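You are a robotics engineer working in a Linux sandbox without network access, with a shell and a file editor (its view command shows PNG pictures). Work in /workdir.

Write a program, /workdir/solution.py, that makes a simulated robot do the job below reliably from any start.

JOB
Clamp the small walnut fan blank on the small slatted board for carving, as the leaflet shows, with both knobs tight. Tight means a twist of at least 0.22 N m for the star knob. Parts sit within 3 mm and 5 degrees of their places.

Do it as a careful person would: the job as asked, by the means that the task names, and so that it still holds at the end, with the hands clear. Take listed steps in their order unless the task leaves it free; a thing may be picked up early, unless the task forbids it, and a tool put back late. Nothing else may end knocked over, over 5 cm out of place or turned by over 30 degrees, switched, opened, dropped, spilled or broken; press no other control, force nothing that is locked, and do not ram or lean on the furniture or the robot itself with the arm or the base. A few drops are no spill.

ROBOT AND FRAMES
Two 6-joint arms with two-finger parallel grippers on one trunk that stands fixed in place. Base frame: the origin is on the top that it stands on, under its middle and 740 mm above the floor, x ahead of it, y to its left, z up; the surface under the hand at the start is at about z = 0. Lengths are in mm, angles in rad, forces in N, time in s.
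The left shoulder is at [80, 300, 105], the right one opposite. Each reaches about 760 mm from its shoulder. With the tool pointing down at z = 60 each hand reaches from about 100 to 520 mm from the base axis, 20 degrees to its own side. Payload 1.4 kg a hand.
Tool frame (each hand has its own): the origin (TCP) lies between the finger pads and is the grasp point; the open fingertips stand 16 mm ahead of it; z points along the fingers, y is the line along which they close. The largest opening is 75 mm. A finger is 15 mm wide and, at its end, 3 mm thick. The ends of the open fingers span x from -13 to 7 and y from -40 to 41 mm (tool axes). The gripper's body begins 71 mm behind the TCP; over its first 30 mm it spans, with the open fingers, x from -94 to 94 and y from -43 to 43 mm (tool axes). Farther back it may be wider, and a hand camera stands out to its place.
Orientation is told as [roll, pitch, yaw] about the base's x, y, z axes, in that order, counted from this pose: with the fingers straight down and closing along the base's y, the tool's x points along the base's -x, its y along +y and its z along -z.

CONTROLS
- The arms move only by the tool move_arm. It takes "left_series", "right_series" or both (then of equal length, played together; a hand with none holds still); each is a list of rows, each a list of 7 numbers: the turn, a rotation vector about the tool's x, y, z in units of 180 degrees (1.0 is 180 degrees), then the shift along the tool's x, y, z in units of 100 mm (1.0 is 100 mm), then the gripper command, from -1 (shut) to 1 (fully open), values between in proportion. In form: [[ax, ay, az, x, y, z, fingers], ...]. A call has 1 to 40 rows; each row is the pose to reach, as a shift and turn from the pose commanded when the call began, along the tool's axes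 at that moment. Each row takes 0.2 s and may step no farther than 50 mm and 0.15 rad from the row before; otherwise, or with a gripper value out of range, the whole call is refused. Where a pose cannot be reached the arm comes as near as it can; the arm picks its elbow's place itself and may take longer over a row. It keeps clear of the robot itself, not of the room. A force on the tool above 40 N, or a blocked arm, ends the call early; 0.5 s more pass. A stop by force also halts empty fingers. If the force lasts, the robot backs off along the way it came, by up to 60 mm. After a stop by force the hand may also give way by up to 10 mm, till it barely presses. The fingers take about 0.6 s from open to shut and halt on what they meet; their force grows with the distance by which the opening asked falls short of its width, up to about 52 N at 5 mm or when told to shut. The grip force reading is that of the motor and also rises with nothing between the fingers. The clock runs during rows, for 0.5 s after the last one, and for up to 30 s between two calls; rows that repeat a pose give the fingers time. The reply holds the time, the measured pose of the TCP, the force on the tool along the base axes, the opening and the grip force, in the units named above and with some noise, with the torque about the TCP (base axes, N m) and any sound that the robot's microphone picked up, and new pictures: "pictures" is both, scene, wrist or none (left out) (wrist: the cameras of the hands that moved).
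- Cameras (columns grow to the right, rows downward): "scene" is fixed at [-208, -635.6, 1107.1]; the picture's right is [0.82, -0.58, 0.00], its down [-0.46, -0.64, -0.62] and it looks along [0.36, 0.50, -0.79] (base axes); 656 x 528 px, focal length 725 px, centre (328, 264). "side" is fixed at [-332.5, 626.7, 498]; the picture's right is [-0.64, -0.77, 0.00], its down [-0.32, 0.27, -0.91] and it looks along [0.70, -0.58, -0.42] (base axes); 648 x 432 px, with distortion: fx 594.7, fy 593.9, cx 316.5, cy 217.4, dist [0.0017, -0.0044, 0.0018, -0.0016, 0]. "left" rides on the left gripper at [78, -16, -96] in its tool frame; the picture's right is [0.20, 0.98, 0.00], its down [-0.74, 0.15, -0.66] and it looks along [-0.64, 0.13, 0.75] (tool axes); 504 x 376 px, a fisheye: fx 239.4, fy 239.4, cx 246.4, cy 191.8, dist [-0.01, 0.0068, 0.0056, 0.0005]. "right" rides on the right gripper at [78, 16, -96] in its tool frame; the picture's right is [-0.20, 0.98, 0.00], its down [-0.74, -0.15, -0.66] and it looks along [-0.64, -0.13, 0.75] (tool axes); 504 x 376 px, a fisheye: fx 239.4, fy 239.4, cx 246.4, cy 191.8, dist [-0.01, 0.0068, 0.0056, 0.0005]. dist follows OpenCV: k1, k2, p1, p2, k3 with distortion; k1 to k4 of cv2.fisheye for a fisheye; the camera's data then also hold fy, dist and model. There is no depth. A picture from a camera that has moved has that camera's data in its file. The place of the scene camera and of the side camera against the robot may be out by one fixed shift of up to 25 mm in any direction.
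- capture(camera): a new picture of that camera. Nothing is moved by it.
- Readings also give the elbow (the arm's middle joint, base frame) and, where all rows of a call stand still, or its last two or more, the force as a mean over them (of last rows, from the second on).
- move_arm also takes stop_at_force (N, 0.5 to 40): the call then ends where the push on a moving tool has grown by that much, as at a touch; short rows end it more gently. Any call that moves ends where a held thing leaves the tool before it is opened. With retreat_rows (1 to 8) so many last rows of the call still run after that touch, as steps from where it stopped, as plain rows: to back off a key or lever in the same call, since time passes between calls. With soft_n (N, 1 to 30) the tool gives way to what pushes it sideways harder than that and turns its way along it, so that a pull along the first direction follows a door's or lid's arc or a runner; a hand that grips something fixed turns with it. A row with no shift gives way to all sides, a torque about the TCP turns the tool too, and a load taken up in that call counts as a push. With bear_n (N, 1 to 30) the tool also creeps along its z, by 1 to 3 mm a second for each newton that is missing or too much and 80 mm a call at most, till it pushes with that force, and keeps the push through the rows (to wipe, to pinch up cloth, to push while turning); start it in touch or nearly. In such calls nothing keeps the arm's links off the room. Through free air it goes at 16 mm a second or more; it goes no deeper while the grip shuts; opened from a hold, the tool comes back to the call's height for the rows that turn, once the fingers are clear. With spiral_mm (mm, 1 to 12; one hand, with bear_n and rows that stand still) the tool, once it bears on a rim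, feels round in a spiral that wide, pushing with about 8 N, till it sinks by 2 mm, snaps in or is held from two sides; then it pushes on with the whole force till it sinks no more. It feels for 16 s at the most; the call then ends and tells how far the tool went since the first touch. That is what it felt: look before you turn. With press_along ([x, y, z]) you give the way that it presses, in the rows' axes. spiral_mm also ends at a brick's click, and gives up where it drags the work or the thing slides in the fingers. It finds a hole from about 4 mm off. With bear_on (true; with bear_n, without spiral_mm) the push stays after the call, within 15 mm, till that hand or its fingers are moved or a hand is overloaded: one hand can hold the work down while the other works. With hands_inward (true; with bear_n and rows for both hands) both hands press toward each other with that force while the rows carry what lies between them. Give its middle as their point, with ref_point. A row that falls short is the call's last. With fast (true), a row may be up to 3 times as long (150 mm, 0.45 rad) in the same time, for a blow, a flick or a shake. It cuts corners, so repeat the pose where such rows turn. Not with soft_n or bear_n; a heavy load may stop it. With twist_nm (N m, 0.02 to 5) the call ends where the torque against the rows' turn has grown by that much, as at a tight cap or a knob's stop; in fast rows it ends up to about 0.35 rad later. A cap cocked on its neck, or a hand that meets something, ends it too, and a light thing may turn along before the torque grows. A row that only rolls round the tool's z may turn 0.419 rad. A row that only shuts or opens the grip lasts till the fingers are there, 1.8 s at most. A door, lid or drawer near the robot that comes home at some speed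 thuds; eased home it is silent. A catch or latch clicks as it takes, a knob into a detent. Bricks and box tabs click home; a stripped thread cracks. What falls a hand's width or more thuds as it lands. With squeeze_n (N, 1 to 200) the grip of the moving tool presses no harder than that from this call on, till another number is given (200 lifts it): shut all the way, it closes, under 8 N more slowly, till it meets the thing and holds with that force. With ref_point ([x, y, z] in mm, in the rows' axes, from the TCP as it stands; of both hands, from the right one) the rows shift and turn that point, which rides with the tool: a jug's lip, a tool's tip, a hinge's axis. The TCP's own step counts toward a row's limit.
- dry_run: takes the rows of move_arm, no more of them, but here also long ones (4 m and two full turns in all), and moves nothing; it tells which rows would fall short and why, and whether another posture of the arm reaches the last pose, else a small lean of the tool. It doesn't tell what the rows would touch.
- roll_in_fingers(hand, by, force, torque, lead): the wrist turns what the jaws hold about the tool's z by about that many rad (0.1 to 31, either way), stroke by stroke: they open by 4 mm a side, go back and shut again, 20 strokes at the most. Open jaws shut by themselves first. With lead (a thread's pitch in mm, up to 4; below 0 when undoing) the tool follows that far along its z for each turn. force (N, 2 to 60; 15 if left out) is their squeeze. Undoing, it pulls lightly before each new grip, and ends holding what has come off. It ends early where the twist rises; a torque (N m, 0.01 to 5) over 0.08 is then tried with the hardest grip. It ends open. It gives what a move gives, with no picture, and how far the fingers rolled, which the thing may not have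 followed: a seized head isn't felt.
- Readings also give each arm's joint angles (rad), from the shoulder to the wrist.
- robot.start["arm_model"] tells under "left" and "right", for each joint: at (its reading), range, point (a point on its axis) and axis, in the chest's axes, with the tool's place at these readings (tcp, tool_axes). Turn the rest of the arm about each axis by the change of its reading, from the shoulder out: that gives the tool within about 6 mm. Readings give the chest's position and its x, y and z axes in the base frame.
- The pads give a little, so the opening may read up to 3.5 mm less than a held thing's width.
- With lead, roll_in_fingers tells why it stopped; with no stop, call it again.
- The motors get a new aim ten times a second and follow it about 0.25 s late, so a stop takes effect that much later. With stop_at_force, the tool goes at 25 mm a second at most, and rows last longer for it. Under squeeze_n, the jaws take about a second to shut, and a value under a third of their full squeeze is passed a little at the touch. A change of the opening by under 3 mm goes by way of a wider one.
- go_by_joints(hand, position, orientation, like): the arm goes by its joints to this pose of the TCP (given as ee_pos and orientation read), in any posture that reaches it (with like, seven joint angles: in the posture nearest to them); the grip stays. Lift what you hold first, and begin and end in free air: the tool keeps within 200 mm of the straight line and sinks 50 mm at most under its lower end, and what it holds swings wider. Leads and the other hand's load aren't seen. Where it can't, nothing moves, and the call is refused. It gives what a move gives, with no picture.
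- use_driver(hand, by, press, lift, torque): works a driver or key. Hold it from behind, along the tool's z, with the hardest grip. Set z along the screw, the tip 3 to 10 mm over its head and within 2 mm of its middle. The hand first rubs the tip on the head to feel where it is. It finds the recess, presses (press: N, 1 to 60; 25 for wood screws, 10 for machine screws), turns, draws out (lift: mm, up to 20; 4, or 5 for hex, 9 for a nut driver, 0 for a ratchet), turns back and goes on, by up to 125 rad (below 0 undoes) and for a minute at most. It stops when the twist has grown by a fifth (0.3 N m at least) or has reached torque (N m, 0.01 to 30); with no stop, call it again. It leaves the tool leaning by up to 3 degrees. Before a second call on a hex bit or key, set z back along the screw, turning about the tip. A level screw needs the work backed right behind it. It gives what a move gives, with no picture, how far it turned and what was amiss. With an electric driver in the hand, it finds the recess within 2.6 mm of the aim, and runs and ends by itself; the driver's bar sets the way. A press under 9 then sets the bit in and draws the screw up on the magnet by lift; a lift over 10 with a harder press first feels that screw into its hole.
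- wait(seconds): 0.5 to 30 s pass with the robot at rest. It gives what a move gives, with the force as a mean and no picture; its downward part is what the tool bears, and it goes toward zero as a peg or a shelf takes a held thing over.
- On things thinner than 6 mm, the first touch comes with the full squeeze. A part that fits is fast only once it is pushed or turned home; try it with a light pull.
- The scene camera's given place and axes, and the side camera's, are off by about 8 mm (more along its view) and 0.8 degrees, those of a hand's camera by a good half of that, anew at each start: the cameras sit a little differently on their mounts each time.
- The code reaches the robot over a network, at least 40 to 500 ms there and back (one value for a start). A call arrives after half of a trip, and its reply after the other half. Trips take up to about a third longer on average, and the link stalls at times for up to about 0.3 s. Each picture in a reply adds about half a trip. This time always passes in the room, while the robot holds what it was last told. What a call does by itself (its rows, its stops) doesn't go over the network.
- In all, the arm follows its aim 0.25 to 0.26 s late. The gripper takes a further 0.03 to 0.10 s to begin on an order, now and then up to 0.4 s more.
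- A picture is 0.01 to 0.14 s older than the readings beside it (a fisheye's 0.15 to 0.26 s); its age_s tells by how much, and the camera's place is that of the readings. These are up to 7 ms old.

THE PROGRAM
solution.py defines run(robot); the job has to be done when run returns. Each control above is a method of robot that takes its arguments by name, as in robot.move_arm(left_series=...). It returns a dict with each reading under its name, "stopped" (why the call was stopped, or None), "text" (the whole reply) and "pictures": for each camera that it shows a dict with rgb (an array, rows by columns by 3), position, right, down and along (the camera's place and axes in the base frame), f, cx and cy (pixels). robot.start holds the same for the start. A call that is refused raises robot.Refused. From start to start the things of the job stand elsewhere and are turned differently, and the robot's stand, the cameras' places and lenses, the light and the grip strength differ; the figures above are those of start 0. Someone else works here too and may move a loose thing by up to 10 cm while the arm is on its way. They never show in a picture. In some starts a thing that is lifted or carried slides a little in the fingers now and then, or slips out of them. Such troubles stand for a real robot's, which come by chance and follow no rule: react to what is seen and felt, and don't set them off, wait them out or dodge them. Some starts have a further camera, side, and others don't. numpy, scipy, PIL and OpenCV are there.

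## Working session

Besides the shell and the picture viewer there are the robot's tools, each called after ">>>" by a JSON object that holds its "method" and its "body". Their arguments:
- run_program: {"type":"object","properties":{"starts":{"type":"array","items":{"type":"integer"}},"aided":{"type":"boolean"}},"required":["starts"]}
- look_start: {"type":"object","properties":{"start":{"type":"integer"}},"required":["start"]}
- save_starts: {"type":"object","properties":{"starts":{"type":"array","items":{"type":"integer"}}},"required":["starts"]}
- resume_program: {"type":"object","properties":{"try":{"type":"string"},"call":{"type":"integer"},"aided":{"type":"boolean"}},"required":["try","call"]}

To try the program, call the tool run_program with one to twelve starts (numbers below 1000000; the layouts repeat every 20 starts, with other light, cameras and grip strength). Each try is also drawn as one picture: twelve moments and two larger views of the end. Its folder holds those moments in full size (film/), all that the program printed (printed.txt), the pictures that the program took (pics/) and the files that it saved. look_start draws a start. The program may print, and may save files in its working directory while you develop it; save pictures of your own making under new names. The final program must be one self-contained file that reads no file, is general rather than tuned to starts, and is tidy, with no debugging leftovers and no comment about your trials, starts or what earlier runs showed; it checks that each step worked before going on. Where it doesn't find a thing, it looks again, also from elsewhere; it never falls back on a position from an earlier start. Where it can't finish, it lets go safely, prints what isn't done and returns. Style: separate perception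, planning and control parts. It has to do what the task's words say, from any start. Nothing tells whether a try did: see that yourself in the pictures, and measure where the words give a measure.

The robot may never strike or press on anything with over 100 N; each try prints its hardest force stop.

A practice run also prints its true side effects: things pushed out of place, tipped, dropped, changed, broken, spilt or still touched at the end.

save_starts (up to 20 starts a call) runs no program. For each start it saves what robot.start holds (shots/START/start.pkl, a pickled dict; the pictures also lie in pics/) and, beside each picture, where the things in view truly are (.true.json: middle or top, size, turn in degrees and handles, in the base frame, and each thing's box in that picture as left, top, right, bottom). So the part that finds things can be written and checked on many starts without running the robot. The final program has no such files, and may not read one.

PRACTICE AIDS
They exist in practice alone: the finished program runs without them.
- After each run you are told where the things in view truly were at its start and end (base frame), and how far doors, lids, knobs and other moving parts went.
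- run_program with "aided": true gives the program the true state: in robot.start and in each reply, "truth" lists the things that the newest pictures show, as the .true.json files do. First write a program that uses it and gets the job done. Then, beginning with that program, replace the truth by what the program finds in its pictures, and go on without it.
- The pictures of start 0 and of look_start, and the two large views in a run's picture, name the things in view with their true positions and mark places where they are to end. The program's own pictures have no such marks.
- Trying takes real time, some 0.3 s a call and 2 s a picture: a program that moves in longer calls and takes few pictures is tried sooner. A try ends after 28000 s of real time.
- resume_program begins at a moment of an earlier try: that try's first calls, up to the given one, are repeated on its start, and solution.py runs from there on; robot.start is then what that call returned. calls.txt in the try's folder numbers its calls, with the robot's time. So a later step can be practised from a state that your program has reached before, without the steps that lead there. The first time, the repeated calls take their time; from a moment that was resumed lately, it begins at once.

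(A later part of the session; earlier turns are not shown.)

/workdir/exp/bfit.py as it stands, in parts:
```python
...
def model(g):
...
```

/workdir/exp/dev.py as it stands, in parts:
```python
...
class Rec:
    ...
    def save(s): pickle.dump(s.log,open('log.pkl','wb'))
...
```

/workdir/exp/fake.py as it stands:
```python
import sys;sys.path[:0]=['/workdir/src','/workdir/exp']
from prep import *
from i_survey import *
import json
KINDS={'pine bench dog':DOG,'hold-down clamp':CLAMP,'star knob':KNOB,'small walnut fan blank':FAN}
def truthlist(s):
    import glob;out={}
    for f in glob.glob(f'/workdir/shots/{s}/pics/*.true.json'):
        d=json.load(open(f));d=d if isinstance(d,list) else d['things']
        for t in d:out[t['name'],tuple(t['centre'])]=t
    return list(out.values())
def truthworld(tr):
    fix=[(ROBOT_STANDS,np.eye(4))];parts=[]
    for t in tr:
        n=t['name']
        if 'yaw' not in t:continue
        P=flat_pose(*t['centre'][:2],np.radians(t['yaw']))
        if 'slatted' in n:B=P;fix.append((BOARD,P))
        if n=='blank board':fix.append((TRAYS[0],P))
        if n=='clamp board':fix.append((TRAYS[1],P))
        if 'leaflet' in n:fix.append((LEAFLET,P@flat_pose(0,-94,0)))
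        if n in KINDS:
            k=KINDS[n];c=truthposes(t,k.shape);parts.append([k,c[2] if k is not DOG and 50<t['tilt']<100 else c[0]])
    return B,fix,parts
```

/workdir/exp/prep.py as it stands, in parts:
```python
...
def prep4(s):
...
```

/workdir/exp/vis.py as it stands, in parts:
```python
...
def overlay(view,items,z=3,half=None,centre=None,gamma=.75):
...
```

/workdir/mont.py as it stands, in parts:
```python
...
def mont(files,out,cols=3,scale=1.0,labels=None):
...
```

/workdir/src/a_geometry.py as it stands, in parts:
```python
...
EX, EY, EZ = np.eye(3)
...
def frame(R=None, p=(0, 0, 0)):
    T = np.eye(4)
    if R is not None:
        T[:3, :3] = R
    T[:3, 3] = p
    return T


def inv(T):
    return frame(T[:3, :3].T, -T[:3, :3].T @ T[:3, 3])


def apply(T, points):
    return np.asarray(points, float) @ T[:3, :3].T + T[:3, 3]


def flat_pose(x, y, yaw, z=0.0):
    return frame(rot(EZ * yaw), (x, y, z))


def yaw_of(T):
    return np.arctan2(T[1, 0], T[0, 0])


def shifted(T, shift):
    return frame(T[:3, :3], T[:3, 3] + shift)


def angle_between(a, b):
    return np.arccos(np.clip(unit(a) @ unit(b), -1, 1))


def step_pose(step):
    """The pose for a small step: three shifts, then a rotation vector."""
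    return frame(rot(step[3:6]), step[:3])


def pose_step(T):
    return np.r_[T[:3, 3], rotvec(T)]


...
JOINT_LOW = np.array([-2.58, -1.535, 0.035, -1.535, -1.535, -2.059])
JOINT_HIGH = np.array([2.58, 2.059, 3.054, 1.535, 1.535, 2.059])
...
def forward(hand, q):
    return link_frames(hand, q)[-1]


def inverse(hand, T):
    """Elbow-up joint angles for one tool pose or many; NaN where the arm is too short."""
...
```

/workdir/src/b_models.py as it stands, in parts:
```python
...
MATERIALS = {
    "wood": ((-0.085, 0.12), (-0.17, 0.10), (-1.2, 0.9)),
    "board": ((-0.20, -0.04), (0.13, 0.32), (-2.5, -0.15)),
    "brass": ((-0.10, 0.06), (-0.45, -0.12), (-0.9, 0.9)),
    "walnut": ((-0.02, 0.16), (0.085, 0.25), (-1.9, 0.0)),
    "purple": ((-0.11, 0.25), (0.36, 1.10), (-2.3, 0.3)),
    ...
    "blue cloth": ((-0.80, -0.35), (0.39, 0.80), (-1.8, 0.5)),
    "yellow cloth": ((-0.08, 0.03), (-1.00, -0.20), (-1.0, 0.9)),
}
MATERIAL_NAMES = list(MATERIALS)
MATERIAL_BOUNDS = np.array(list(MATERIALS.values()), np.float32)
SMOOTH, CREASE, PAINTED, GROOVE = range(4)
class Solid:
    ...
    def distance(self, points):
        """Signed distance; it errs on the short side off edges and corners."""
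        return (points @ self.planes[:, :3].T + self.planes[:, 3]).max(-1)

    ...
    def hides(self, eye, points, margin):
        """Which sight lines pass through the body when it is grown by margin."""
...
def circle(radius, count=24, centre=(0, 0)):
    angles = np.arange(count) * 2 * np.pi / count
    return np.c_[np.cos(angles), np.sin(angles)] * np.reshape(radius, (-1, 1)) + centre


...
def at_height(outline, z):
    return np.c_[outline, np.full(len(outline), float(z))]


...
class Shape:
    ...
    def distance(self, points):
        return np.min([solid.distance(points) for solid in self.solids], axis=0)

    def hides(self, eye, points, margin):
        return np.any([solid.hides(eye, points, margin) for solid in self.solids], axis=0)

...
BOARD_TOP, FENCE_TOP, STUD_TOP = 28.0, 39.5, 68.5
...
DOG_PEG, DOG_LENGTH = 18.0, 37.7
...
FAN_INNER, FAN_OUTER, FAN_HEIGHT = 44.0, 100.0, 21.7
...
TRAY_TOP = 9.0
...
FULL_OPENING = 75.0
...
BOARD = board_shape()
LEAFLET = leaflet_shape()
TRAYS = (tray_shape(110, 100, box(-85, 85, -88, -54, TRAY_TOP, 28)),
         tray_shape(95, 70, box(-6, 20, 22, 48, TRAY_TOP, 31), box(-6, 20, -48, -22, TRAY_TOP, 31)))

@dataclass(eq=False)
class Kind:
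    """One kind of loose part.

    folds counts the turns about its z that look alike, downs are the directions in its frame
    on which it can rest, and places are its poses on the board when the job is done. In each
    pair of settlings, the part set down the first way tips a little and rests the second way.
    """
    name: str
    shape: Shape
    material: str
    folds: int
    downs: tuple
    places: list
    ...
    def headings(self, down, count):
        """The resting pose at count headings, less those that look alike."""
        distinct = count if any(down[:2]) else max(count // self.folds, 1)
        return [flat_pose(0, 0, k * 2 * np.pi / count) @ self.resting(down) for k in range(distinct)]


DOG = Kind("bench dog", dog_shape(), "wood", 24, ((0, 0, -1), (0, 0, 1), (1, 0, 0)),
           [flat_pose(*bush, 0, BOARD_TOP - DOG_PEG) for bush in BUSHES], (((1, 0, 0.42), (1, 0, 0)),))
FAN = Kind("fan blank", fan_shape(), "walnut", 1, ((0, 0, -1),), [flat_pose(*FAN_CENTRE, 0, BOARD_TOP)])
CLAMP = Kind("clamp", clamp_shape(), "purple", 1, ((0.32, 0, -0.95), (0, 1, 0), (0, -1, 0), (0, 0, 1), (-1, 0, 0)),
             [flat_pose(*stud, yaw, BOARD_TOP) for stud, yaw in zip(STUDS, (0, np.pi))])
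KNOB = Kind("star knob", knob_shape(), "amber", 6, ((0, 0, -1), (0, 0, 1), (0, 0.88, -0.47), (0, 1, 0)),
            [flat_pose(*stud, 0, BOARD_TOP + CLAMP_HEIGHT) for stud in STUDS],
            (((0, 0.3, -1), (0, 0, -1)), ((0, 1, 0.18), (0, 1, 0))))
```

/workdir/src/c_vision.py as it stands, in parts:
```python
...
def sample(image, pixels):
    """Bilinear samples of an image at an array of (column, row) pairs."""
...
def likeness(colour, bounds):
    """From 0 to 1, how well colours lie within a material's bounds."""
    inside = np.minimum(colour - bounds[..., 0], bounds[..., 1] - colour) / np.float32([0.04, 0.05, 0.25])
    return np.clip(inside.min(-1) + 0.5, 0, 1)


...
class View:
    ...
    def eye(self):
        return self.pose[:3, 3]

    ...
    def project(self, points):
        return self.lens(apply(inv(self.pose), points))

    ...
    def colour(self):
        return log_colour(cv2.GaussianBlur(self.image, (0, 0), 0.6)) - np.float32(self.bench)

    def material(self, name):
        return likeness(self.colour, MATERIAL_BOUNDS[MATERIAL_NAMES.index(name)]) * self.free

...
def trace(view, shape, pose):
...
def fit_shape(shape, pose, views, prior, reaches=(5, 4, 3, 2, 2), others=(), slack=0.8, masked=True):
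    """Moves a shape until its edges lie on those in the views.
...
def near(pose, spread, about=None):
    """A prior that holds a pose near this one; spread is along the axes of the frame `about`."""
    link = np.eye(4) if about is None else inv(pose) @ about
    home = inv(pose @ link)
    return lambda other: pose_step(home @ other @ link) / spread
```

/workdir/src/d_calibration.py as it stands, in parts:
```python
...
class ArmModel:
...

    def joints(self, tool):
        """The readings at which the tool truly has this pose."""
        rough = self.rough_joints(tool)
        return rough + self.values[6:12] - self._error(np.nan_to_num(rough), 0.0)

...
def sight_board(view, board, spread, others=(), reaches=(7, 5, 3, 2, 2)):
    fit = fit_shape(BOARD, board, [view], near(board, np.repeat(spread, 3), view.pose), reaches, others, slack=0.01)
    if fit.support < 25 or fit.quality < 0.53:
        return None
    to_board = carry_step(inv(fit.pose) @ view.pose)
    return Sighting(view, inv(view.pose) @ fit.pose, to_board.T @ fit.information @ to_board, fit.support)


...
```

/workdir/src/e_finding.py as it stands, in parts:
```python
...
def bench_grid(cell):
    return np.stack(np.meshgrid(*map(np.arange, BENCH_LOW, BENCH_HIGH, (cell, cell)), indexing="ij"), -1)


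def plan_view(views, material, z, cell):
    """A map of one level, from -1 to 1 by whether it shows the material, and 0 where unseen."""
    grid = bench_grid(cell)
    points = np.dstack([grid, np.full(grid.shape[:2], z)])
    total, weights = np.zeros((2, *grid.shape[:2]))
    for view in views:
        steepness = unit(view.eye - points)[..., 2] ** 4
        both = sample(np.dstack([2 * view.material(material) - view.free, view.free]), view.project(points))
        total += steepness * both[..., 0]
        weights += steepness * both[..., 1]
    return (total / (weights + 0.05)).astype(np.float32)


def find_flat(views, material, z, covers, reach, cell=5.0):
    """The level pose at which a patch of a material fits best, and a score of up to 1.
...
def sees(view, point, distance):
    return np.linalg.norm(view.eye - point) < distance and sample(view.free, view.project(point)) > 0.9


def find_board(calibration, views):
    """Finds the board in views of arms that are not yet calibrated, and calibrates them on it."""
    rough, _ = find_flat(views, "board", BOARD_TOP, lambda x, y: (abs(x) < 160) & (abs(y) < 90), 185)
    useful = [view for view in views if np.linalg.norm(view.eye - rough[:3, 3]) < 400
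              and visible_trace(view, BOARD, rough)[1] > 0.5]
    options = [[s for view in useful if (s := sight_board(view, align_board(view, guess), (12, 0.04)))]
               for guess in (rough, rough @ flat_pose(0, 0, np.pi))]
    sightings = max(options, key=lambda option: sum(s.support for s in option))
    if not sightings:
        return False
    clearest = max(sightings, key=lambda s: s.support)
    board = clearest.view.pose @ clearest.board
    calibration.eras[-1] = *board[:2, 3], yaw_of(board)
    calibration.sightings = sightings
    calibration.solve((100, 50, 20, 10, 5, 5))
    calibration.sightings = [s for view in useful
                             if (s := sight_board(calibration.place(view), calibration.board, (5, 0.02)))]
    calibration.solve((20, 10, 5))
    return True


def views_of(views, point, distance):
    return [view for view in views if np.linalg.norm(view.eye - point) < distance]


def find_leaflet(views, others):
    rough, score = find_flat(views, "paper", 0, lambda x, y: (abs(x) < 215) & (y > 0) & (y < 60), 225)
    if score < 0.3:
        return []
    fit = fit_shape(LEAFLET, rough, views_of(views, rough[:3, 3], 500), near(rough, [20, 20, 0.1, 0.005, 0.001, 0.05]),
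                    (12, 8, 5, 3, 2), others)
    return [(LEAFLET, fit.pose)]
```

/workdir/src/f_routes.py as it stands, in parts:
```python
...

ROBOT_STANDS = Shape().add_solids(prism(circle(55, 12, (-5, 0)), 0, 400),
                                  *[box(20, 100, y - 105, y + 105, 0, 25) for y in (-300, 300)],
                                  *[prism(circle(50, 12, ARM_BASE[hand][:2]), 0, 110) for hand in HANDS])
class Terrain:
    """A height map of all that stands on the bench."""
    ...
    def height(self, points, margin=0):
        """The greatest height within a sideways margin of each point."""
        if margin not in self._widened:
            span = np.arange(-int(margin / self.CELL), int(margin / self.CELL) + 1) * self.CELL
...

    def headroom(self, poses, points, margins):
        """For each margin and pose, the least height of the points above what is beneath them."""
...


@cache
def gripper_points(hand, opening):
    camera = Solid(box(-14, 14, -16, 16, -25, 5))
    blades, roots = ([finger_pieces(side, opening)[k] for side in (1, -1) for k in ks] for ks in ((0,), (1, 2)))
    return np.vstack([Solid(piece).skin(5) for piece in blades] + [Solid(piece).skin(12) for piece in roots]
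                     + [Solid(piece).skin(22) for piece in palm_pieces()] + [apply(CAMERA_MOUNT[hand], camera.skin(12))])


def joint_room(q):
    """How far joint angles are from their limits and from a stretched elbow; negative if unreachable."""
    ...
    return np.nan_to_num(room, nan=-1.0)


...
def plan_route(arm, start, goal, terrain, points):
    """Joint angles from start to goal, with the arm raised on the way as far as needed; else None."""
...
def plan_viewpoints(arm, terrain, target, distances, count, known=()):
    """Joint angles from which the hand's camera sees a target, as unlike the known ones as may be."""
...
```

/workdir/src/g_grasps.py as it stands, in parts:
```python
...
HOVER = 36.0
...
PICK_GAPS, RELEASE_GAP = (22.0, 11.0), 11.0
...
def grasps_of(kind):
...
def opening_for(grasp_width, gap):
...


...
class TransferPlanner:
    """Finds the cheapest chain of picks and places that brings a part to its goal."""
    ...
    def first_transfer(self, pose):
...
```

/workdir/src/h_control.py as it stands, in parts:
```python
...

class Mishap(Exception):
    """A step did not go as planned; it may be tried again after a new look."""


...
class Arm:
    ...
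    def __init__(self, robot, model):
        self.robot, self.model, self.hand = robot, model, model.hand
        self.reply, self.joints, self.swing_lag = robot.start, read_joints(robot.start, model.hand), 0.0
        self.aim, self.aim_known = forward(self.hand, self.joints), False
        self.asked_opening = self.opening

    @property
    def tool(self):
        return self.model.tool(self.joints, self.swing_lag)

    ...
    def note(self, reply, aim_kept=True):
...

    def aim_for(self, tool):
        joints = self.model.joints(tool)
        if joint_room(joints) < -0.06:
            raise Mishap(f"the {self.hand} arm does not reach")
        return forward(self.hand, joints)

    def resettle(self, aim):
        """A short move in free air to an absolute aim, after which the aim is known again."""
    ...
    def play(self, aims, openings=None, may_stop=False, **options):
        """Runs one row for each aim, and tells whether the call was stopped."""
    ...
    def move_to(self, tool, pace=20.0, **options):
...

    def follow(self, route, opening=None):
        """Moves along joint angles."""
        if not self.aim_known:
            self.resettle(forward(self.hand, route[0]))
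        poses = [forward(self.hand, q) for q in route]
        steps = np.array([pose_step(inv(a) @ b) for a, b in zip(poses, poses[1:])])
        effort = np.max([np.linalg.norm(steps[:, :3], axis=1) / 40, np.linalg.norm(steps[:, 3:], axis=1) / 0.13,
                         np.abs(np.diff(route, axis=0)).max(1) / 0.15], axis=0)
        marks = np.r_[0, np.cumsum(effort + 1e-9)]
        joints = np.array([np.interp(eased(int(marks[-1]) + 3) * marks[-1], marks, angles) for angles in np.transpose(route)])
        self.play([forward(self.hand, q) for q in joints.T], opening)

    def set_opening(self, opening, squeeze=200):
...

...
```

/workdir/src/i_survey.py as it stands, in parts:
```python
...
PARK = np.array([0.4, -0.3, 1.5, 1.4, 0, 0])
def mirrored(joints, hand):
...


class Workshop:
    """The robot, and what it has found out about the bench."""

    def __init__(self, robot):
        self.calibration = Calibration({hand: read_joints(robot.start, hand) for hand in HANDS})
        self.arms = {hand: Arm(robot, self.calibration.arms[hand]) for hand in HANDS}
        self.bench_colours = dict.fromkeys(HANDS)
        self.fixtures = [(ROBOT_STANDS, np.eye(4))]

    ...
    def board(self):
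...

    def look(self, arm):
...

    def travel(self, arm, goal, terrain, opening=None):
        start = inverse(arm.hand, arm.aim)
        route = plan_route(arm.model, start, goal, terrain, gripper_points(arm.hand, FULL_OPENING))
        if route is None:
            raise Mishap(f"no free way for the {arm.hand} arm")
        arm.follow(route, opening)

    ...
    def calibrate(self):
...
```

View /workdir/v/a.png

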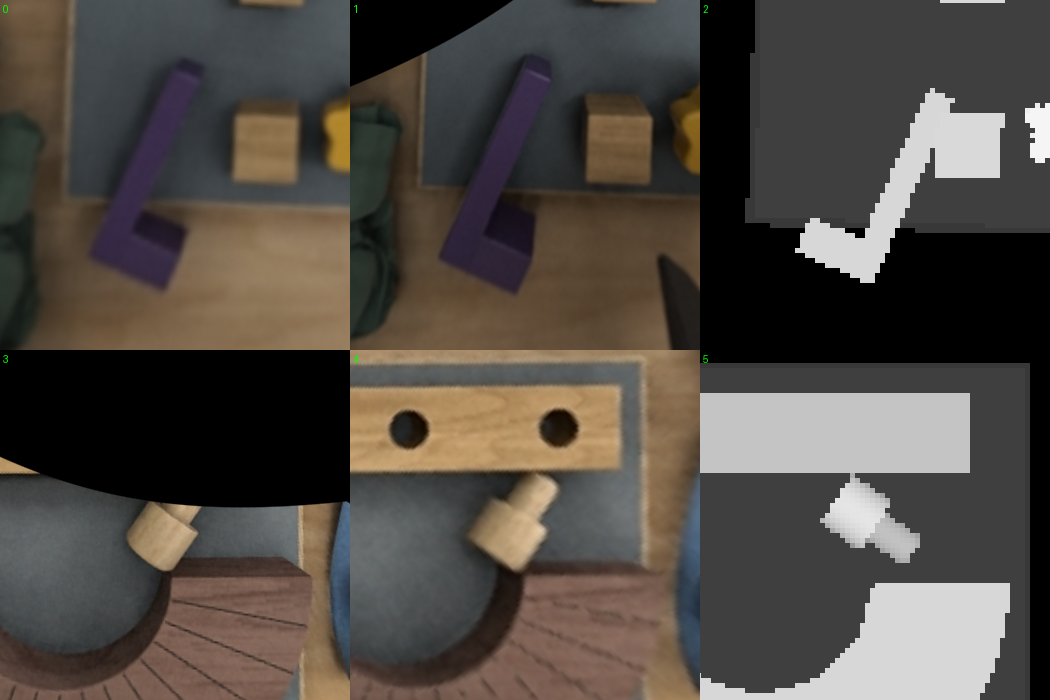

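```bash
cd /workdir && export OMP_NUM_THREADS=1 OPENBLAS_NUM_THREADS=1 && python3 - <<'E'
s=open('src/f_routes.py').read()
i=s.index('ROBOT_STANDS =');j=s.index('@cache\ndef gripper_points')
terr=s[i:j];open('src/f_routes.py','w').write(s[:i]+s[j:])
s=open('src/c_vision.py').read()
s=s.replace('''    def material(self, name):
        return likeness(self.colour, MATERIAL_BOUNDS[MATERIAL_NAMES.index(name)]) * self.free''','''    def material(self, *names):
        return np.max([likeness(self.colour, np.float32(MATERIALS[name])) for name in names], axis=0) * self.free''')
s=s.replace('''    inside = np.minimum(colour - bounds[..., 0], bounds[..., 1] - colour) / np.float32([0.04, 0.05, 0.25])
    return np.clip(inside.min(-1) + 0.5, 0, 1)''','''    inside = [np.minimum(colour[..., k] - bounds[..., k, 0], bounds[..., k, 1] - colour[..., k]) / softness
              for k, softness in enumerate((0.04, 0.05, 0.25))]
    return np.clip(np.min(inside, axis=0) + 0.5, 0, 1)''')
open('src/c_vision.py','w').write(s)
s=open('src/e_finding.py').read()
s=s.replace("def plan_view(",terr+"def plan_view(").replace("views, material, z","views, materials, z").replace("view.material(material)","view.material(*materials)").replace('views, "board",','views, ["board"],').replace('views, "paper",','views, ["paper"],')
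s=s.replace('''def views_of(views, point, distance):
    return [view for view in views if np.linalg.norm(view.eye - point) < distance]
''','''def best_views(views, point, count, distance=520):
    """Views that show a point: the nearest first, then others from unlike directions."""
    left, chosen = [view for view in views if sees(view, point, distance)], []
    while left and len(chosen) < count:
        chosen.append(max(left, key=lambda view: min([angle_between(view.eye - point, other.eye - point)
                                                      for other in chosen] + [0.6])
                          * sample(view.free, view.project(point) + circle(22, 8)).mean() ** 2
                          / np.linalg.norm(view.eye - point) ** 2))
        left.remove(chosen[-1])
    return chosen
''').replace("views_of(views, rough[:3, 3], 500)","[view for view in views if np.linalg.norm(view.eye - rough[:3, 3]) < 500]")
s+='''

def find_trays(views):
    patches = ((["felt", "walnut"], lambda x, y: (abs(x) < 107) & (abs(y) < 97) & ((abs(x) > 85) | (abs(y + 71) > 17))),
               (["felt", "purple"], lambda x, y: (abs(x) < 92) & (abs(y) < 67)))
    trays = []
    for shape, (materials, covers) in zip(TRAYS, patches):
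        rough, score = find_flat(views, materials, TRAY_TOP, covers, shape.radius)
        if score > 0.3 and (seeing := best_views(views, rough[:3, 3], 4)):
            fits = [fit_shape(shape, pose, seeing, near(pose, [8, 8, 0.1, 0.001, 0.001, 0.05]), (8, 5, 3, 2))
                    for pose in (rough, rough @ flat_pose(0, 0, np.pi))]
            trays.append((shape, max(fits, key=lambda fit: fit.quality).pose))
    return trays


def find_cloth(views, screens, cell=10.0):
    """A height map of the cloths: as high as the views leave room for."""
    cloths = [name for name in MATERIALS if "cloth" in name]
    footprint = ndimage.binary_opening(ndimage.binary_fill_holes(plan_view(views, cloths, 5, cell) > 0), np.ones((4, 4)))
    levels = np.arange(10, 161, 10.0)
    points = np.vstack([at_height(bench_grid(cell)[footprint], z) for z in levels])
    clear = np.zeros(len(points))
    for view in views:
        cloth = cv2.dilate(cv2.morphologyEx(view.material(*cloths), cv2.MORPH_CLOSE, np.ones((9, 9))), None)
        other = cv2.blur(view.material("wood", "felt", "board", "paper", "walnut") * (cloth < 0.5), (5, 5))
        through = sample(other, view.project(points)) > 0.6
        for shape, pose in screens:
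            through &= ~shape.hides(apply(inv(pose), view.eye), apply(inv(pose), points), 10)
        clear += through
    heights = np.zeros(footprint.shape, np.float32)
    heights[footprint] = (levels[:, None] * (clear.reshape(len(levels), -1) < 1)).max(0).clip(10)
    return cv2.resize(heights, Terrain.GRID.shape[1::-1], interpolation=cv2.INTER_NEAREST)


def roundness_map(views, z, radius, cell):
    """A map of one level by how clearly a wooden ball of that radius is outlined there."""
    grid = bench_grid(cell)
    points = np.dstack([grid, np.full(grid.shape[:2], z)])
    total, weights = np.zeros((2, *grid.shape[:2]))
    for view in views:
        ranges = np.linalg.norm(view.eye - points, axis=-1)
        close = ranges < 420
        centres, sizes = view.project(points[close]), view.focal[0] * radius / ranges[close, None]
        outline, seen = 0, 0
        for spoke, doubled in zip(circle(1, 12), circle(1, 6)):
            response = np.dstack([cv2.dilate(view.grain @ np.float32(doubled), np.ones((5, 5))), view.free])
            ends = sample(response, np.array([centres + sizes * spoke, centres - sizes * spoke]))
            outline, seen = outline + np.sqrt(ends[..., 0].clip(0).prod(0)) / 6, seen + ends[..., 1].prod(0) / 6
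        wood = sample(cv2.blur(view.material("wood"), (11, 11)), centres)
        weight = seen ** 4 * (200 / ranges[close]) ** 2
        total[close] += weight * outline * wood ** 2
        weights[close] += weight
    return (total / (weights + 0.1)).astype(np.float32)


def likely_points(kind, views, ground, cell=4.0):
    """Points where the middle of such a part may be, the likeliest first."""
    grid, found = bench_grid(cell), []
    for z in (16, 30, 44):
        if kind is DOG:
            evidence = roundness_map(views, z, 13.5, cell) * (ground.height(grid, 6) < z - 8)
        else:
            evidence = cv2.GaussianBlur(plan_view(views, [kind.material], z, cell).clip(0), (0, 0), kind.shape.radius / 3 / cell)
        peaks = (evidence == cv2.dilate(evidence, np.ones((7, 7)))) & (evidence > 0.07)
        found += [(value, np.r_[point, z]) for value, point in zip(evidence[peaks], grid[peaks])]
    points = []
    for _, point in sorted(found, key=lambda pair: -pair[0]):
        if all(np.linalg.norm((point - other)[:2]) > 22 for other in points):
            points.append(point)
    return points


def match_shifts(view, cues, shape, pose, shifts):
    """How well the shape's outline matches the view after each shift; cues are its grain and material."""
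    line = trace(view, shape, pose)
    line = line[line.outline | (line.edges[:, 15] == PAINTED)]
    line = line[::len(line.pixels) // 40 + 1]
    middle = apply(pose, shape.centre)
    pixels = line.pixels + (view.project(middle + shifts) - view.project(middle))[:, None]
    x, y = line.normals.T
    on, inside = sample(cues, pixels), sample(cues, pixels - 2.5 * line.normals)
    return (np.sqrt((on[..., 0] * (x * x - y * y) + on[..., 1] * 2 * x * y).clip(0)) * inside[..., 2]).mean(1)


def refine_part(kind, pose, views, others, spread=(4, 4, 3, 0.08, 0.08, 0.2), reaches=(5, 4, 3, 2, 2)):
    middle = frame(None, apply(pose, kind.shape.centre))
    return fit_shape(kind.shape, pose, views, near(pose, spread, middle), reaches, others)


def identify(kind, point, views, ground, others):
    """The best fit of a part near a point, out of all the ways in which it may lie there."""
    views = best_views(views, point, 4)
    if not views:
        return None
    around = np.vstack([circle(radius, 8, point[:2]) for radius in (4, 0.7 * kind.shape.radius)])
    levels = np.unique((ground.height(around) / 3).round() * 3)
    if kind is DOG and levels.max() > DOG_PEG:
        levels = np.r_[levels, levels.max() - DOG_PEG]
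    span = np.arange(-15, 15.1, 2.5)
    shifts = np.array(list(itertools.product(span, span, levels)))
    cues = [np.dstack([cv2.GaussianBlur(view.grain, (0, 0), 1.0), view.material(kind.material)]) for view in views[:3]]
    guesses = []
    for down in {*kind.downs, (0, 0, -1)}:
        ranked = []
        for pose in frame(None, [*point[:2], 0]) @ kind.headings(down, 24):
            scores = sum(match_shifts(view, cue, kind.shape, pose, shifts) for view, cue in zip(views, cues))
            ranked.append((scores.max(), shifted(pose, shifts[scores.argmax()])))
        guesses += sorted(ranked, key=lambda pair: -pair[0])[:3]
    guesses.sort(key=lambda pair: -pair[0])
    return max((refine_part(kind, pose, views, others) for score, pose in guesses[:6] if score >= 0.75 * guesses[0][0]),
               key=lambda fit: fit.quality)


def find_fan(views, ground, others):
    rough, score = max((find_flat(views, ["walnut"], z + FAN_HEIGHT, lambda x, y: (y > 0) & (abs(np.hypot(x, y) - 72) < 28), 100)
                        for z in (0, BOARD_TOP)), key=lambda pair: pair[1])
    views = best_views(views, apply(rough, FAN.shape.centre), 4)
    if score < 0.15 or not views:
        return None
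    levels = np.unique((ground.height(apply(rough, FAN.shape.vertices)) / 3).round() * 3)
    return max((refine_part(FAN, shifted(rough, EZ * z), views, others, (8, 8, 5, 0.05, 0.05, 0.1), (12, 8, 5, 3, 2, 2))
                for z in levels), key=lambda fit: fit.quality)
'''
open('src/e_finding.py','w').write(s)
E
cat > t5.py <<'E'
import sys;sys.path.insert(0,'exp')
from fake import *
ims=[]
def cmp(k,f,tr):
    c=apply(f.pose,k.shape.centre);t=min([t for t in tr if KINDS.get(t['name']) is k],key=lambda t:np.linalg.norm(t['centre']-c));d=np.linalg.norm(t['centre']-c)
    return 'q%.2f/%d '%(f.quality,f.support)+('d%.1f T%d/%d'%(d,np.degrees(np.arccos(f.pose[2,2])),t['tilt']) if d<20 else 'x%s'%c.round().astype(int))
for s in map(int,sys.argv[1:]):
    st,V,S,C=prep4(s);t=time.time();S=S+[v for h in HANDS for v in [v for v in V if v.hand==h][8:23:3]]
    fix=[(ROBOT_STANDS,np.eye(4)),(BOARD,C.board)];fix+=find_leaflet(S,fix[1:]);tr=find_trays(S);H=find_cloth(S,fix);fix+=tr;G=Terrain(fix)
    print(s,[(p[:2,3].round(),round(np.degrees(yaw_of(p)))) for _,p in tr],[(x['centre'][:2],x['yaw']) for x in st['truth'] if x['name'] in('blank board','clamp board')],[x['top_z'] for x in st['truth'] if 'top_z' in x],H.max(),round(time.time()-t,1))
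    f=find_fan(S,G,[]);print('  fan',cmp(FAN,f,st['truth']),round(time.time()-t,1));P=[(FAN.shape,f.pose)]
    for k in(DOG,CLAMP,KNOB):
        pts=likely_points(k,S,G);print('  ',k.name,len(pts),round(time.time()-t,1),end=': ')
        for p in pts[:len(k.places)+2]:
            f=identify(k,p,S,G,[]);print(f and cmp(k,f,st['truth']),end=' | ')
            if f and f.quality>.5:P.append((k.shape,f.pose))
        print(round(time.time()-t,1))
    ims.append(cv2.applyColorMap((Terrain(fix+P,H).heights*1.5).clip(0,255).astype(np.uint8)[::-1,::-1],cv2.COLORMAP_TURBO)[...,::-1].copy())
mont(ims,f'v/a{sys.argv[1]}.png',3,.7)
E
(python3 t5.py 0 5 8 >v/o1.txt 2>&1 & python3 t5.py 12 13 18 >v/o2.txt 2>&1; wait); cat v/o1.txt v/o2.txt
```

```text
0 [(array([362., 320.]), -90), (array([ 353., -260.]), -92)] [([360.0, 320.0], -90.0), ([353.0, -259.0], -92.0)] [144.0, 54.0, 58.0] 150.0 4.7
  fan q0.89/404 d1.8 T0/0 6.1
   bench dog 413 8.6: q0.62/146 d1.8 T2/0 | q0.62/121 d1.9 T2/0 | q0.67/146 d1.4 T0/0 | q0.45/111 x[ 391 -261   24] | q0.40/99 x[ 328 -369   12] | 9.8
   clamp 3 10.7: q0.78/282 d1.2 T18/18 | q0.71/228 d2.3 T89/90 | q0.79/286 d1.2 T18/18 | 11.8
   star knob 15 12.5: q0.84/230 d2.4 T0/0 | q0.81/224 d1.7 T0/0 | q0.57/28 x[604 432  14] | q0.51/39 x[630 418  11] | 13.7
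5 [(array([360., 320.]), -90), (array([ 357., -256.]), -86)] [([360.0, 320.0], -90.0), ([356.0, -254.0], -86.0)] [144.0, 54.0, 58.0] 150.0 3.2
  fan q0.84/353 d0.7 T0/0 4.2
   bench dog 413 6.7: q0.55/96 d1.8 T5/0 | q0.57/136 d3.8 T89/90 | q0.35/76 d1.5 T2/0 | q0.44/97 x[ 318 -264   29] | q0.48/121 x[ 384 -261   28] | 8.2
   clamp 3 9.2: q0.71/261 d1.2 T18/18 | q0.78/263 d2.1 T18/18 | q0.69/244 d2.0 T18/18 | 10.6
   star knob 13 11.4: q0.79/230 d2.2 T1/0 | q0.78/317 d1.2 T179/180 | q0.51/36 x[594 510  16] | None | 12.5
8 [(array([347., 317.]), -89), (array([ 340., -256.]), -90)] [([346.0, 316.0], -89.0), ([340.0, -255.0], -90.0)] [144.0, 54.0, 58.0] 150.0 3.3
  fan q0.75/291 d1.4 T4/4 4.5
   bench dog 397 6.8: q0.82/197 d1.8 T178/180 | q0.66/113 d1.8 T4/0 | q0.56/123 d1.2 T3/0 | q0.44/107 x[ 299 -261   31] | q0.45/111 x[ 379 -264   24] | 7.6
   clamp 3 8.4: q0.80/290 d0.8 T18/18 | q0.72/265 d0.8 T18/18 | q0.72/266 d0.8 T18/18 | 9.7
   star knob 14 10.5: q0.76/222 d2.1 T0/0 | q0.82/234 d0.7 T1/0 | q0.41/58 x[596 422  17] | q0.42/57 x[573 499  14] | 12.3
12 [(array([349., 481.]), -89), (array([ 333., -107.]), -90)] [([350.0, 480.0], -90.0), ([333.0, -107.0], -90.0)] [128.0, 58.0, 54.0] 150.0 4.0
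  fan q0.81/328 d1.8 T0/0 5.1
   bench dog 375 7.8: q0.66/150 d2.3 T90/90 | q0.61/125 d1.8 T3/0 | q0.63/135 d3.1 T1/0 | q0.46/89 x[262 590  21] | q0.41/93 x[ 363 -116   25] | 8.8
   clamp 3 9.7: q0.86/302 d0.6 T18/18 | q0.80/288 d1.8 T18/18 | q0.80/288 d1.9 T18/18 | 11.1
   star knob 13 11.8: q0.83/233 d0.9 T0/0 | q0.83/229 d1.7 T2/0 | q0.56/120 x[608 580  12] | q0.59/122 x[570 607  21] | 13.2
13 [(array([361., 321.]), -90), (array([ 344., -256.]), -86)] [([360.0, 320.0], -90.0), ([342.0, -255.0], -86.0)] [144.0, 54.0, 58.0] 150.0 4.1
  fan q0.88/357 d1.4 T0/0 5.0
   bench dog 434 7.5: q0.73/170 d0.9 T0/0 | q0.58/126 d1.0 T1/0 | q0.54/115 d1.2 T2/0 | q0.46/108 x[ 323 -363   12] | q0.50/123 x[ 364 -357   14] | 8.7
   clamp 2 9.7: q0.87/301 d2.2 T1/0 | q0.80/275 d2.2 T1/0 | 11.4
   star knob 14 12.3: q0.84/233 d2.4 T0/0 | q0.74/208 d0.8 T0/0 | None | q0.46/72 x[595 512  18] | 13.8
18 [(array([361., 322.]), -90), (array([ 339., -256.]), -90)] [([360.0, 320.0], -90.0), ([340.0, -255.0], -90.0)] [144.0, 54.0, 58.0] 150.0 3.7
  fan q0.91/359 d1.7 T0/0 4.8
   bench dog 419 7.2: q0.75/137 d1.7 T1/0 | q0.65/148 d1.0 T4/0 | q0.67/160 d1.3 T0/0 | q0.44/103 x[ 301 -260   27] | q0.49/125 x[ 323 -360   10] | 8.5
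   clamp 2 9.3: q0.84/258 d1.0 T25/26 | q0.81/316 d2.0 T19/18 | 10.3
   star knob 16 11.2: q0.86/173 d4.4 T0/0 | q0.85/257 d1.4 T0/0 | q0.58/37 x[628 431  13] | q0.52/81 x[600 434  14] | 12.9
```

View /workdir/v/a0.png

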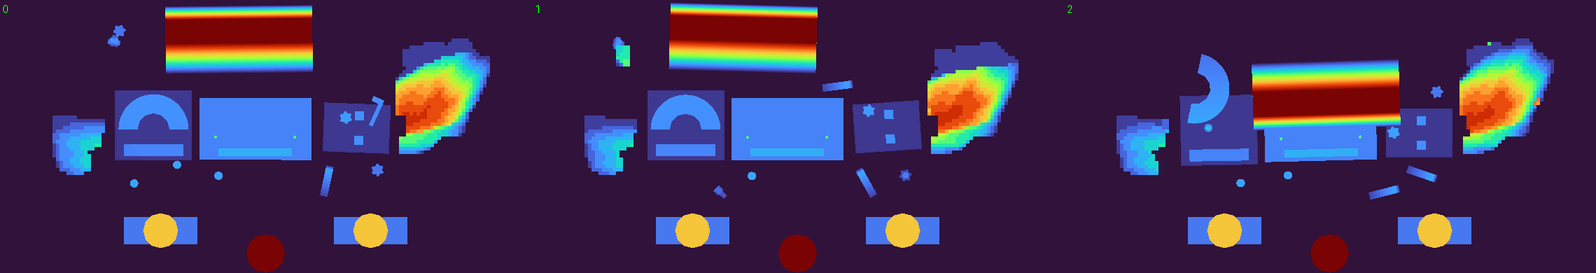

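```bash
cd /workdir && export OMP_NUM_THREADS=1 OPENBLAS_NUM_THREADS=1 && python3 - <<'E'
s=open('src/b_models.py').read()
s=s.replace('"yellow cloth": ((-0.08, 0.03), (-1.00, -0.20), (-1.0, 0.9))','"yellow cloth": ((-0.10, 0.10), (-1.50, -0.25), (-1.4, 0.9))')
open('src/b_models.py','w').write(s)
s=open('src/e_finding.py').read()
s=s.replace('''        return []
    fit = fit_shape(LEAFLET''','''        return []
    if rough[:3, 1] @ rough[:3, 3] < 0:
        rough = rough @ flat_pose(0, 60, np.pi)
    fit = fit_shape(LEAFLET''')
s+='''

def convincing(kind, fit):
    return fit is not None and fit.support > 20 and fit.quality > (0.47 if kind is DOG else 0.58)


def supported(kind, pose, ground):
    """Whether the part rests on what is beneath it, neither floating nor sunk into it."""
    points = kind.shape.edges[:, :3]
    if kind is DOG and pose[2, 2] > 0.98 and ground.height(circle(13, 8, pose[:2, 3])).min() > DOG_PEG:
        return pose[2, 3] - ground.height(pose[:3, 3]) > -DOG_PEG - 4
    gaps = apply(pose, points)[:, 2] - ground.height(apply(pose, points))
    return np.percentile(gaps, 10) > -4 and ground.headroom(pose[None], points, (4,))[0, 0] < 6


def find_parts(kind, views, ground, others, count, centre=None, within=np.inf):
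    """The poses of up to count parts of a kind, besides the known others."""
    if kind is FAN:
        fit = find_fan(views, ground, others)
        return [fit.pose] if convincing(kind, fit) else []
    found = []
    taken = [pose for shape, pose in others if shape is kind.shape]

    def vacant(point):
        return all(kind.shape.distance(apply(inv(pose), point)) > 8 for pose in taken + found)

    points = [p for p in likely_points(kind, views, ground) if centre is None or np.linalg.norm((p - centre)[:2]) < within]
    for point in itertools.islice(filter(vacant, points), count + 4):
        fit = identify(kind, point, views, ground, others)
        if convincing(kind, fit) and supported(kind, fit.pose, ground) and vacant(apply(fit.pose, kind.shape.centre)):
            found.append(fit.pose)
        if len(found) == count:
            break
    return found
'''
open('src/e_finding.py','w').write(s)
s=open('src/h_control.py').read()
s=s.replace('''        self.asked_opening = self.opening
''','''        self.asked_opening = self.opening
        self.lead, self.trim = np.zeros(6), np.eye(4)
''').replace("return self.model.tool(self.joints, self.swing_lag)","return self.trim @ self.model.tool(self.joints, self.swing_lag)")
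s=s.replace("joints = self.model.joints(tool)\n        if joint_room(joints) < -0.06:","joints = self.joints_for(tool)\n        if joint_room(joints) < -0.03:").replace("return forward(self.hand, joints)\n\n    def resettle","return forward(self.hand, np.clip(joints + self.lead, JOINT_LOW, JOINT_HIGH))\n\n    def resettle")
s=s.replace('''    def aim_for(''','''    def joints_for(self, tool):
        return self.model.joints(inv(self.trim) @ tool, self.swing_lag)

    def aim_for(''')
s=s.replace('''    def follow(self''','''    def steer(self, tool, pace=12.0):
        """Moves to a pose, learns by how much the joints fall short, and returns the miss."""
        self.move_to(tool, pace)
        self.lead = np.clip(self.lead + 0.8 * (self.joints_for(tool) - self.joints), -JOINT_STICKING, JOINT_STICKING)
        return (self.tool - tool)[:3, 3]

    def follow(self''')
s=s.replace('''        if not self.aim_known:
''','''        self.lead, self.trim = np.zeros(6), np.eye(4)
        if not self.aim_known:
''').replace('''class Mishap(''','''JOINT_STICKING = np.array([0.007, 0.022, 0.026, 0.03, 0.01, 0.012])


class Mishap(''').replace("=\n\n\nJOINT_ST","=\n\nJOINT_ST")
open('src/h_control.py','w').write(s)
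s=open('src/d_calibration.py').read()
s=s.replace("def joints(self, tool):","def joints(self, tool, swing_lag=0.0):").replace("np.nan_to_num(rough), 0.0)","np.nan_to_num(rough), swing_lag)")
open('src/d_calibration.py','w').write(s)
s=open('src/i_survey.py').read()
s=s.replace('''class Workshop:''','''@dataclass(eq=False)
class Part:
    """pose is None while its whereabouts are unknown; place is set once it is fitted."""
    kind: Kind
    pose: np.ndarray = None
    place: np.ndarray = None

    @property
    def centre(self):
        return apply(self.pose, self.kind.shape.centre)


class Workshop:''').replace('''np.eye(4))]

    @property''','''np.eye(4))]
        self.cloth = 0.0
        self.parts = [Part(kind) for kind in (FAN, DOG, CLAMP, KNOB) for _ in kind.places]

    @property''')
s=s.replace('''    def travel(self, arm, goal, terrain, opening=None):
        start = inverse(arm.hand, arm.aim)
        route = plan_route(arm.model, start, goal, terrain, gripper_points(arm.hand, FULL_OPENING))
''','''    def things(self, without=None):
        return [(part.kind.shape, part.pose) for part in self.parts if part.pose is not None and part is not without]

    def terrain(self, without=None):
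        return Terrain(self.fixtures + [(BOARD, self.board)] + self.things(without), self.cloth)

    def travel(self, arm, goal, terrain, opening=None, load=np.zeros((0, 3))):
        points = np.vstack([gripper_points(arm.hand, round(opening or arm.opening)), load])
        route = plan_route(arm.model, inverse(arm.hand, arm.aim), goal, terrain, points)
''')
s+='''
    def survey(self):
        views = self.calibrate()
        self.fixtures += find_leaflet(views, [(BOARD, self.board)])
        self.cloth = find_cloth(views, self.fixtures)
        self.fixtures += find_trays(views)
        self.find_missing(views)

    def find_missing(self, views, centre=None, within=np.inf):
        for kind in (FAN, DOG, CLAMP, KNOB):
            if missing := [part for part in self.parts if part.kind is kind and part.pose is None]:
                poses = find_parts(kind, views, self.terrain(), self.things(), len(missing), centre, within)
                for part, pose in zip(missing, poses):
                    part.pose = pose
'''
open('src/i_survey.py','w').write(s)
E
cat > exp/trial1.py <<'E'
import sys;sys.path[:0]=['/workdir/src','/workdir/exp']
from fake import *
from dev import Rec
def say(*a):print(*a,flush=True)
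def st(arm):
    r=arm.reply;h=arm.hand;return 't%.0f F%s M%s w%.1f/%.0f %s'%(r['t'],r[h+'_force'],r[h+'_moment'],arm.opening,r[h+'_gripper_force'],r['stopped'] or '')
def extra(r):return [l for l in r['text'].split('\n') if not l.startswith(('t:','left_','right_','chest','left j','right j'))]
class J(Workshop):
    n=0
    def truth(s,part):
        c=part.centre;t=[t for t in s.rob.log[-1][2].get('truth',[]) if KINDS.get(t['name']) is part.kind]
        if t:t=min(t,key=lambda t:np.linalg.norm(t['centre']-c));return c,t['centre'],t['yaw'],t['tilt']
    def pic(s,v,part,tag):
        s.n+=1;cv2.imwrite(f'o{s.n:02d}_{tag}.jpg',overlay(v,[(part.kind.shape,part.pose),(BOARD,s.board)],2)[...,::-1])
    def anchor(s,arm,v):
        g=sight_board(v,s.board,(1.5,.004),s.things(),(5,3,2,2))
        if g:
            new=s.board@inv(g.board);arm.trim=new@inv(v.pose);say('   trim',(arm.trim@v.tool-v.tool)[:3,3],int(g.support));v.pose=new
        else:say('   no board')
    def do(s,part,x,place):
        arm=s.arms[x.hand];k=part.kind;T=s.terrain(part);say(k.name,x.hand,x.final,x.cost,x.grasp.tool[:3,3],x.grasp.tool[:3,2])
        for a in s.arms.values():
            if a is not arm and np.abs(a.joints-mirrored(PARK,a.hand)).max()>.1:s.travel(a,mirrored(PARK,a.hand),s.terrain())
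        s.travel(arm,arm.model.joints(shifted(x.start@x.grasp.tool,EZ*HOVER)),s.terrain(),x.opening)
        v=s.look(arm);f=refine_part(k,x.start,[v],s.things(part),(4,4,.5,.01,.01,.1));part.pose=f.pose;say('  hover q%.2f'%f.quality,s.truth(part));s.pic(v,part,'hover')
        if f.quality<.4:
            c=part.centre;part.pose=None;V=[]
            for q in plan_viewpoints(arm.model,T,c,(220,260),3):s.travel(arm,q,T,75.);V.append(s.look(arm))
            s.find_missing(V,c,150);say('  refound',s.truth(part));return
        G=f.pose@x.grasp.tool
        say('  down',[arm.steer(shifted(G,EZ*h)) for h in(22,6,0)])
        v=s.look(arm);f=refine_part(k,f.pose,[v],s.things(part),(2,2,.5,.01,.01,.05));part.pose=f.pose;H=inv(v.tool)@f.pose;say('  at q%.2f'%f.quality,pose_step(H@x.grasp.tool))
        arm.set_opening(0);say('  shut',st(arm))
        d=pose_step(H@x.grasp.tool)*[1,0,1,0,1,0];H=step_pose(d)@inv(x.grasp.tool)
        arm.move_to(shifted(G,EZ*HOVER))
        s.travel(arm,arm.model.joints(shifted(x.end@inv(H),EZ*HOVER)),T,None,apply(H,k.shape.edges[::3,:3]))
        def inhand(H,tag):
            v=s.look(arm);part.pose=v.tool@H
            if x.final:s.anchor(arm,v)
            f=fit_shape(k.shape,v.tool@H,[v],near(v.tool@H,[2,.5,.7,.01,.02,.01] if k is not FAN else [3,2,2,.03,.05,.1],v.tool),slack=.01);part.pose=f.pose
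            say('  inhand q%.2f'%f.quality,pose_step(inv(v.tool)@f.pose@inv(H))*[1,1,1,57,57,57],s.truth(part));s.pic(v,part,tag);return inv(v.tool)@f.pose
        H=inhand(H,'held');G=x.end@inv(H)
        if not x.final: say('  set',[arm.steer(shifted(G,EZ*h)) for h in(12,4,0)])
        elif k is FAN:
            n=s.board[:3,1]
            say('  appr',[arm.steer(shifted(G,EZ*h+n*d)) for h,d in((28,-3),(23,-3),(16,-3),(15,-1),(14,0))]);H=inhand(H,'entry');G=x.end@inv(H)
            for h in(13,6,-3):arm.move_to(shifted(G,EZ*h+n*.5),4);say('   in',h,(inv(s.board)@(arm.tool-G))[:3,3],st(arm))
        else:
            e={DOG:18,CLAMP:18.5,KNOB:7}[k]
            say('  appr',[arm.steer(shifted(G,EZ*(e+h))) for h in(12,8)]);H=inhand(H,'entry');G=x.end@inv(H)
            say('  appr',[arm.steer(shifted(G,EZ*(e+h))) for h in(5.5,3.5,1.5)])
            for h in(e-6,-6):arm.move_to(shifted(G,EZ*h),4);say('   in',h,(arm.tool-G)[:3,3],st(arm),extra(arm.reply))
            if (arm.tool-G)[2,3]>e-4:
                arm.play([arm.aim]*3,may_stop=True,bear_n=8,spiral_mm=4,press_along=(-G[2,:3]).tolist());say('   spiral',(arm.tool-G)[:3,3],st(arm),extra(arm.reply))
            if k is KNOB:
                for i in range(3):
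                    arm.note(s.rob.roll_in_fingers(hand=arm.hand,by=20,lead=1.25,torque=.3),False);say('   roll',(arm.tool-G)[:3,3],st(arm),extra(arm.reply))
                    if arm.reply['stopped']:break
                G=arm.tool
        arm.set_opening(opening_for(x.grasp.width,RELEASE_GAP));arm.move_to(shifted(G,EZ*HOVER))
        v=s.look(arm);part.pose=x.end
        if x.final:s.anchor(arm,v);part.place=place
        f=refine_part(k,x.end,[v],s.things(part),(2,2,3,.03,.03,.1));part.pose=f.pose;say('  end q%.2f'%f.quality,pose_step(inv(x.end)@f.pose),s.truth(part));s.pic(v,part,'end')
def run(robot):
    r=Rec(robot)
    try:
        j=J(r);j.rob=r;j.survey();say([(p.kind.name,p.pose is not None and p.centre) for p in j.parts],j.arms['right'].reply['t'])
        for g in grasps_of(KNOB):g.fitting&=g.tool[2,2]<-.999
        for k in(DOG,FAN,CLAMP,KNOB):
            for pl in k.places:
                for i in range(5):
                    o=[(TransferPlanner(j.calibration.arms,j.terrain(p),k,j.board@pl).first_transfer(p.pose),p) for p in j.parts if p.kind is k and p.place is None and p.pose is not None]
                    x,p=min(o,key=lambda a:a[0].cost);j.do(p,x,pl)
                    if p.place is not None:break
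    finally:r.save()
E
cat > solution.py <<'E'
import sys;sys.path.insert(0,'/workdir/exp')
from trial1 import run
E
```

```text
(no output)
```

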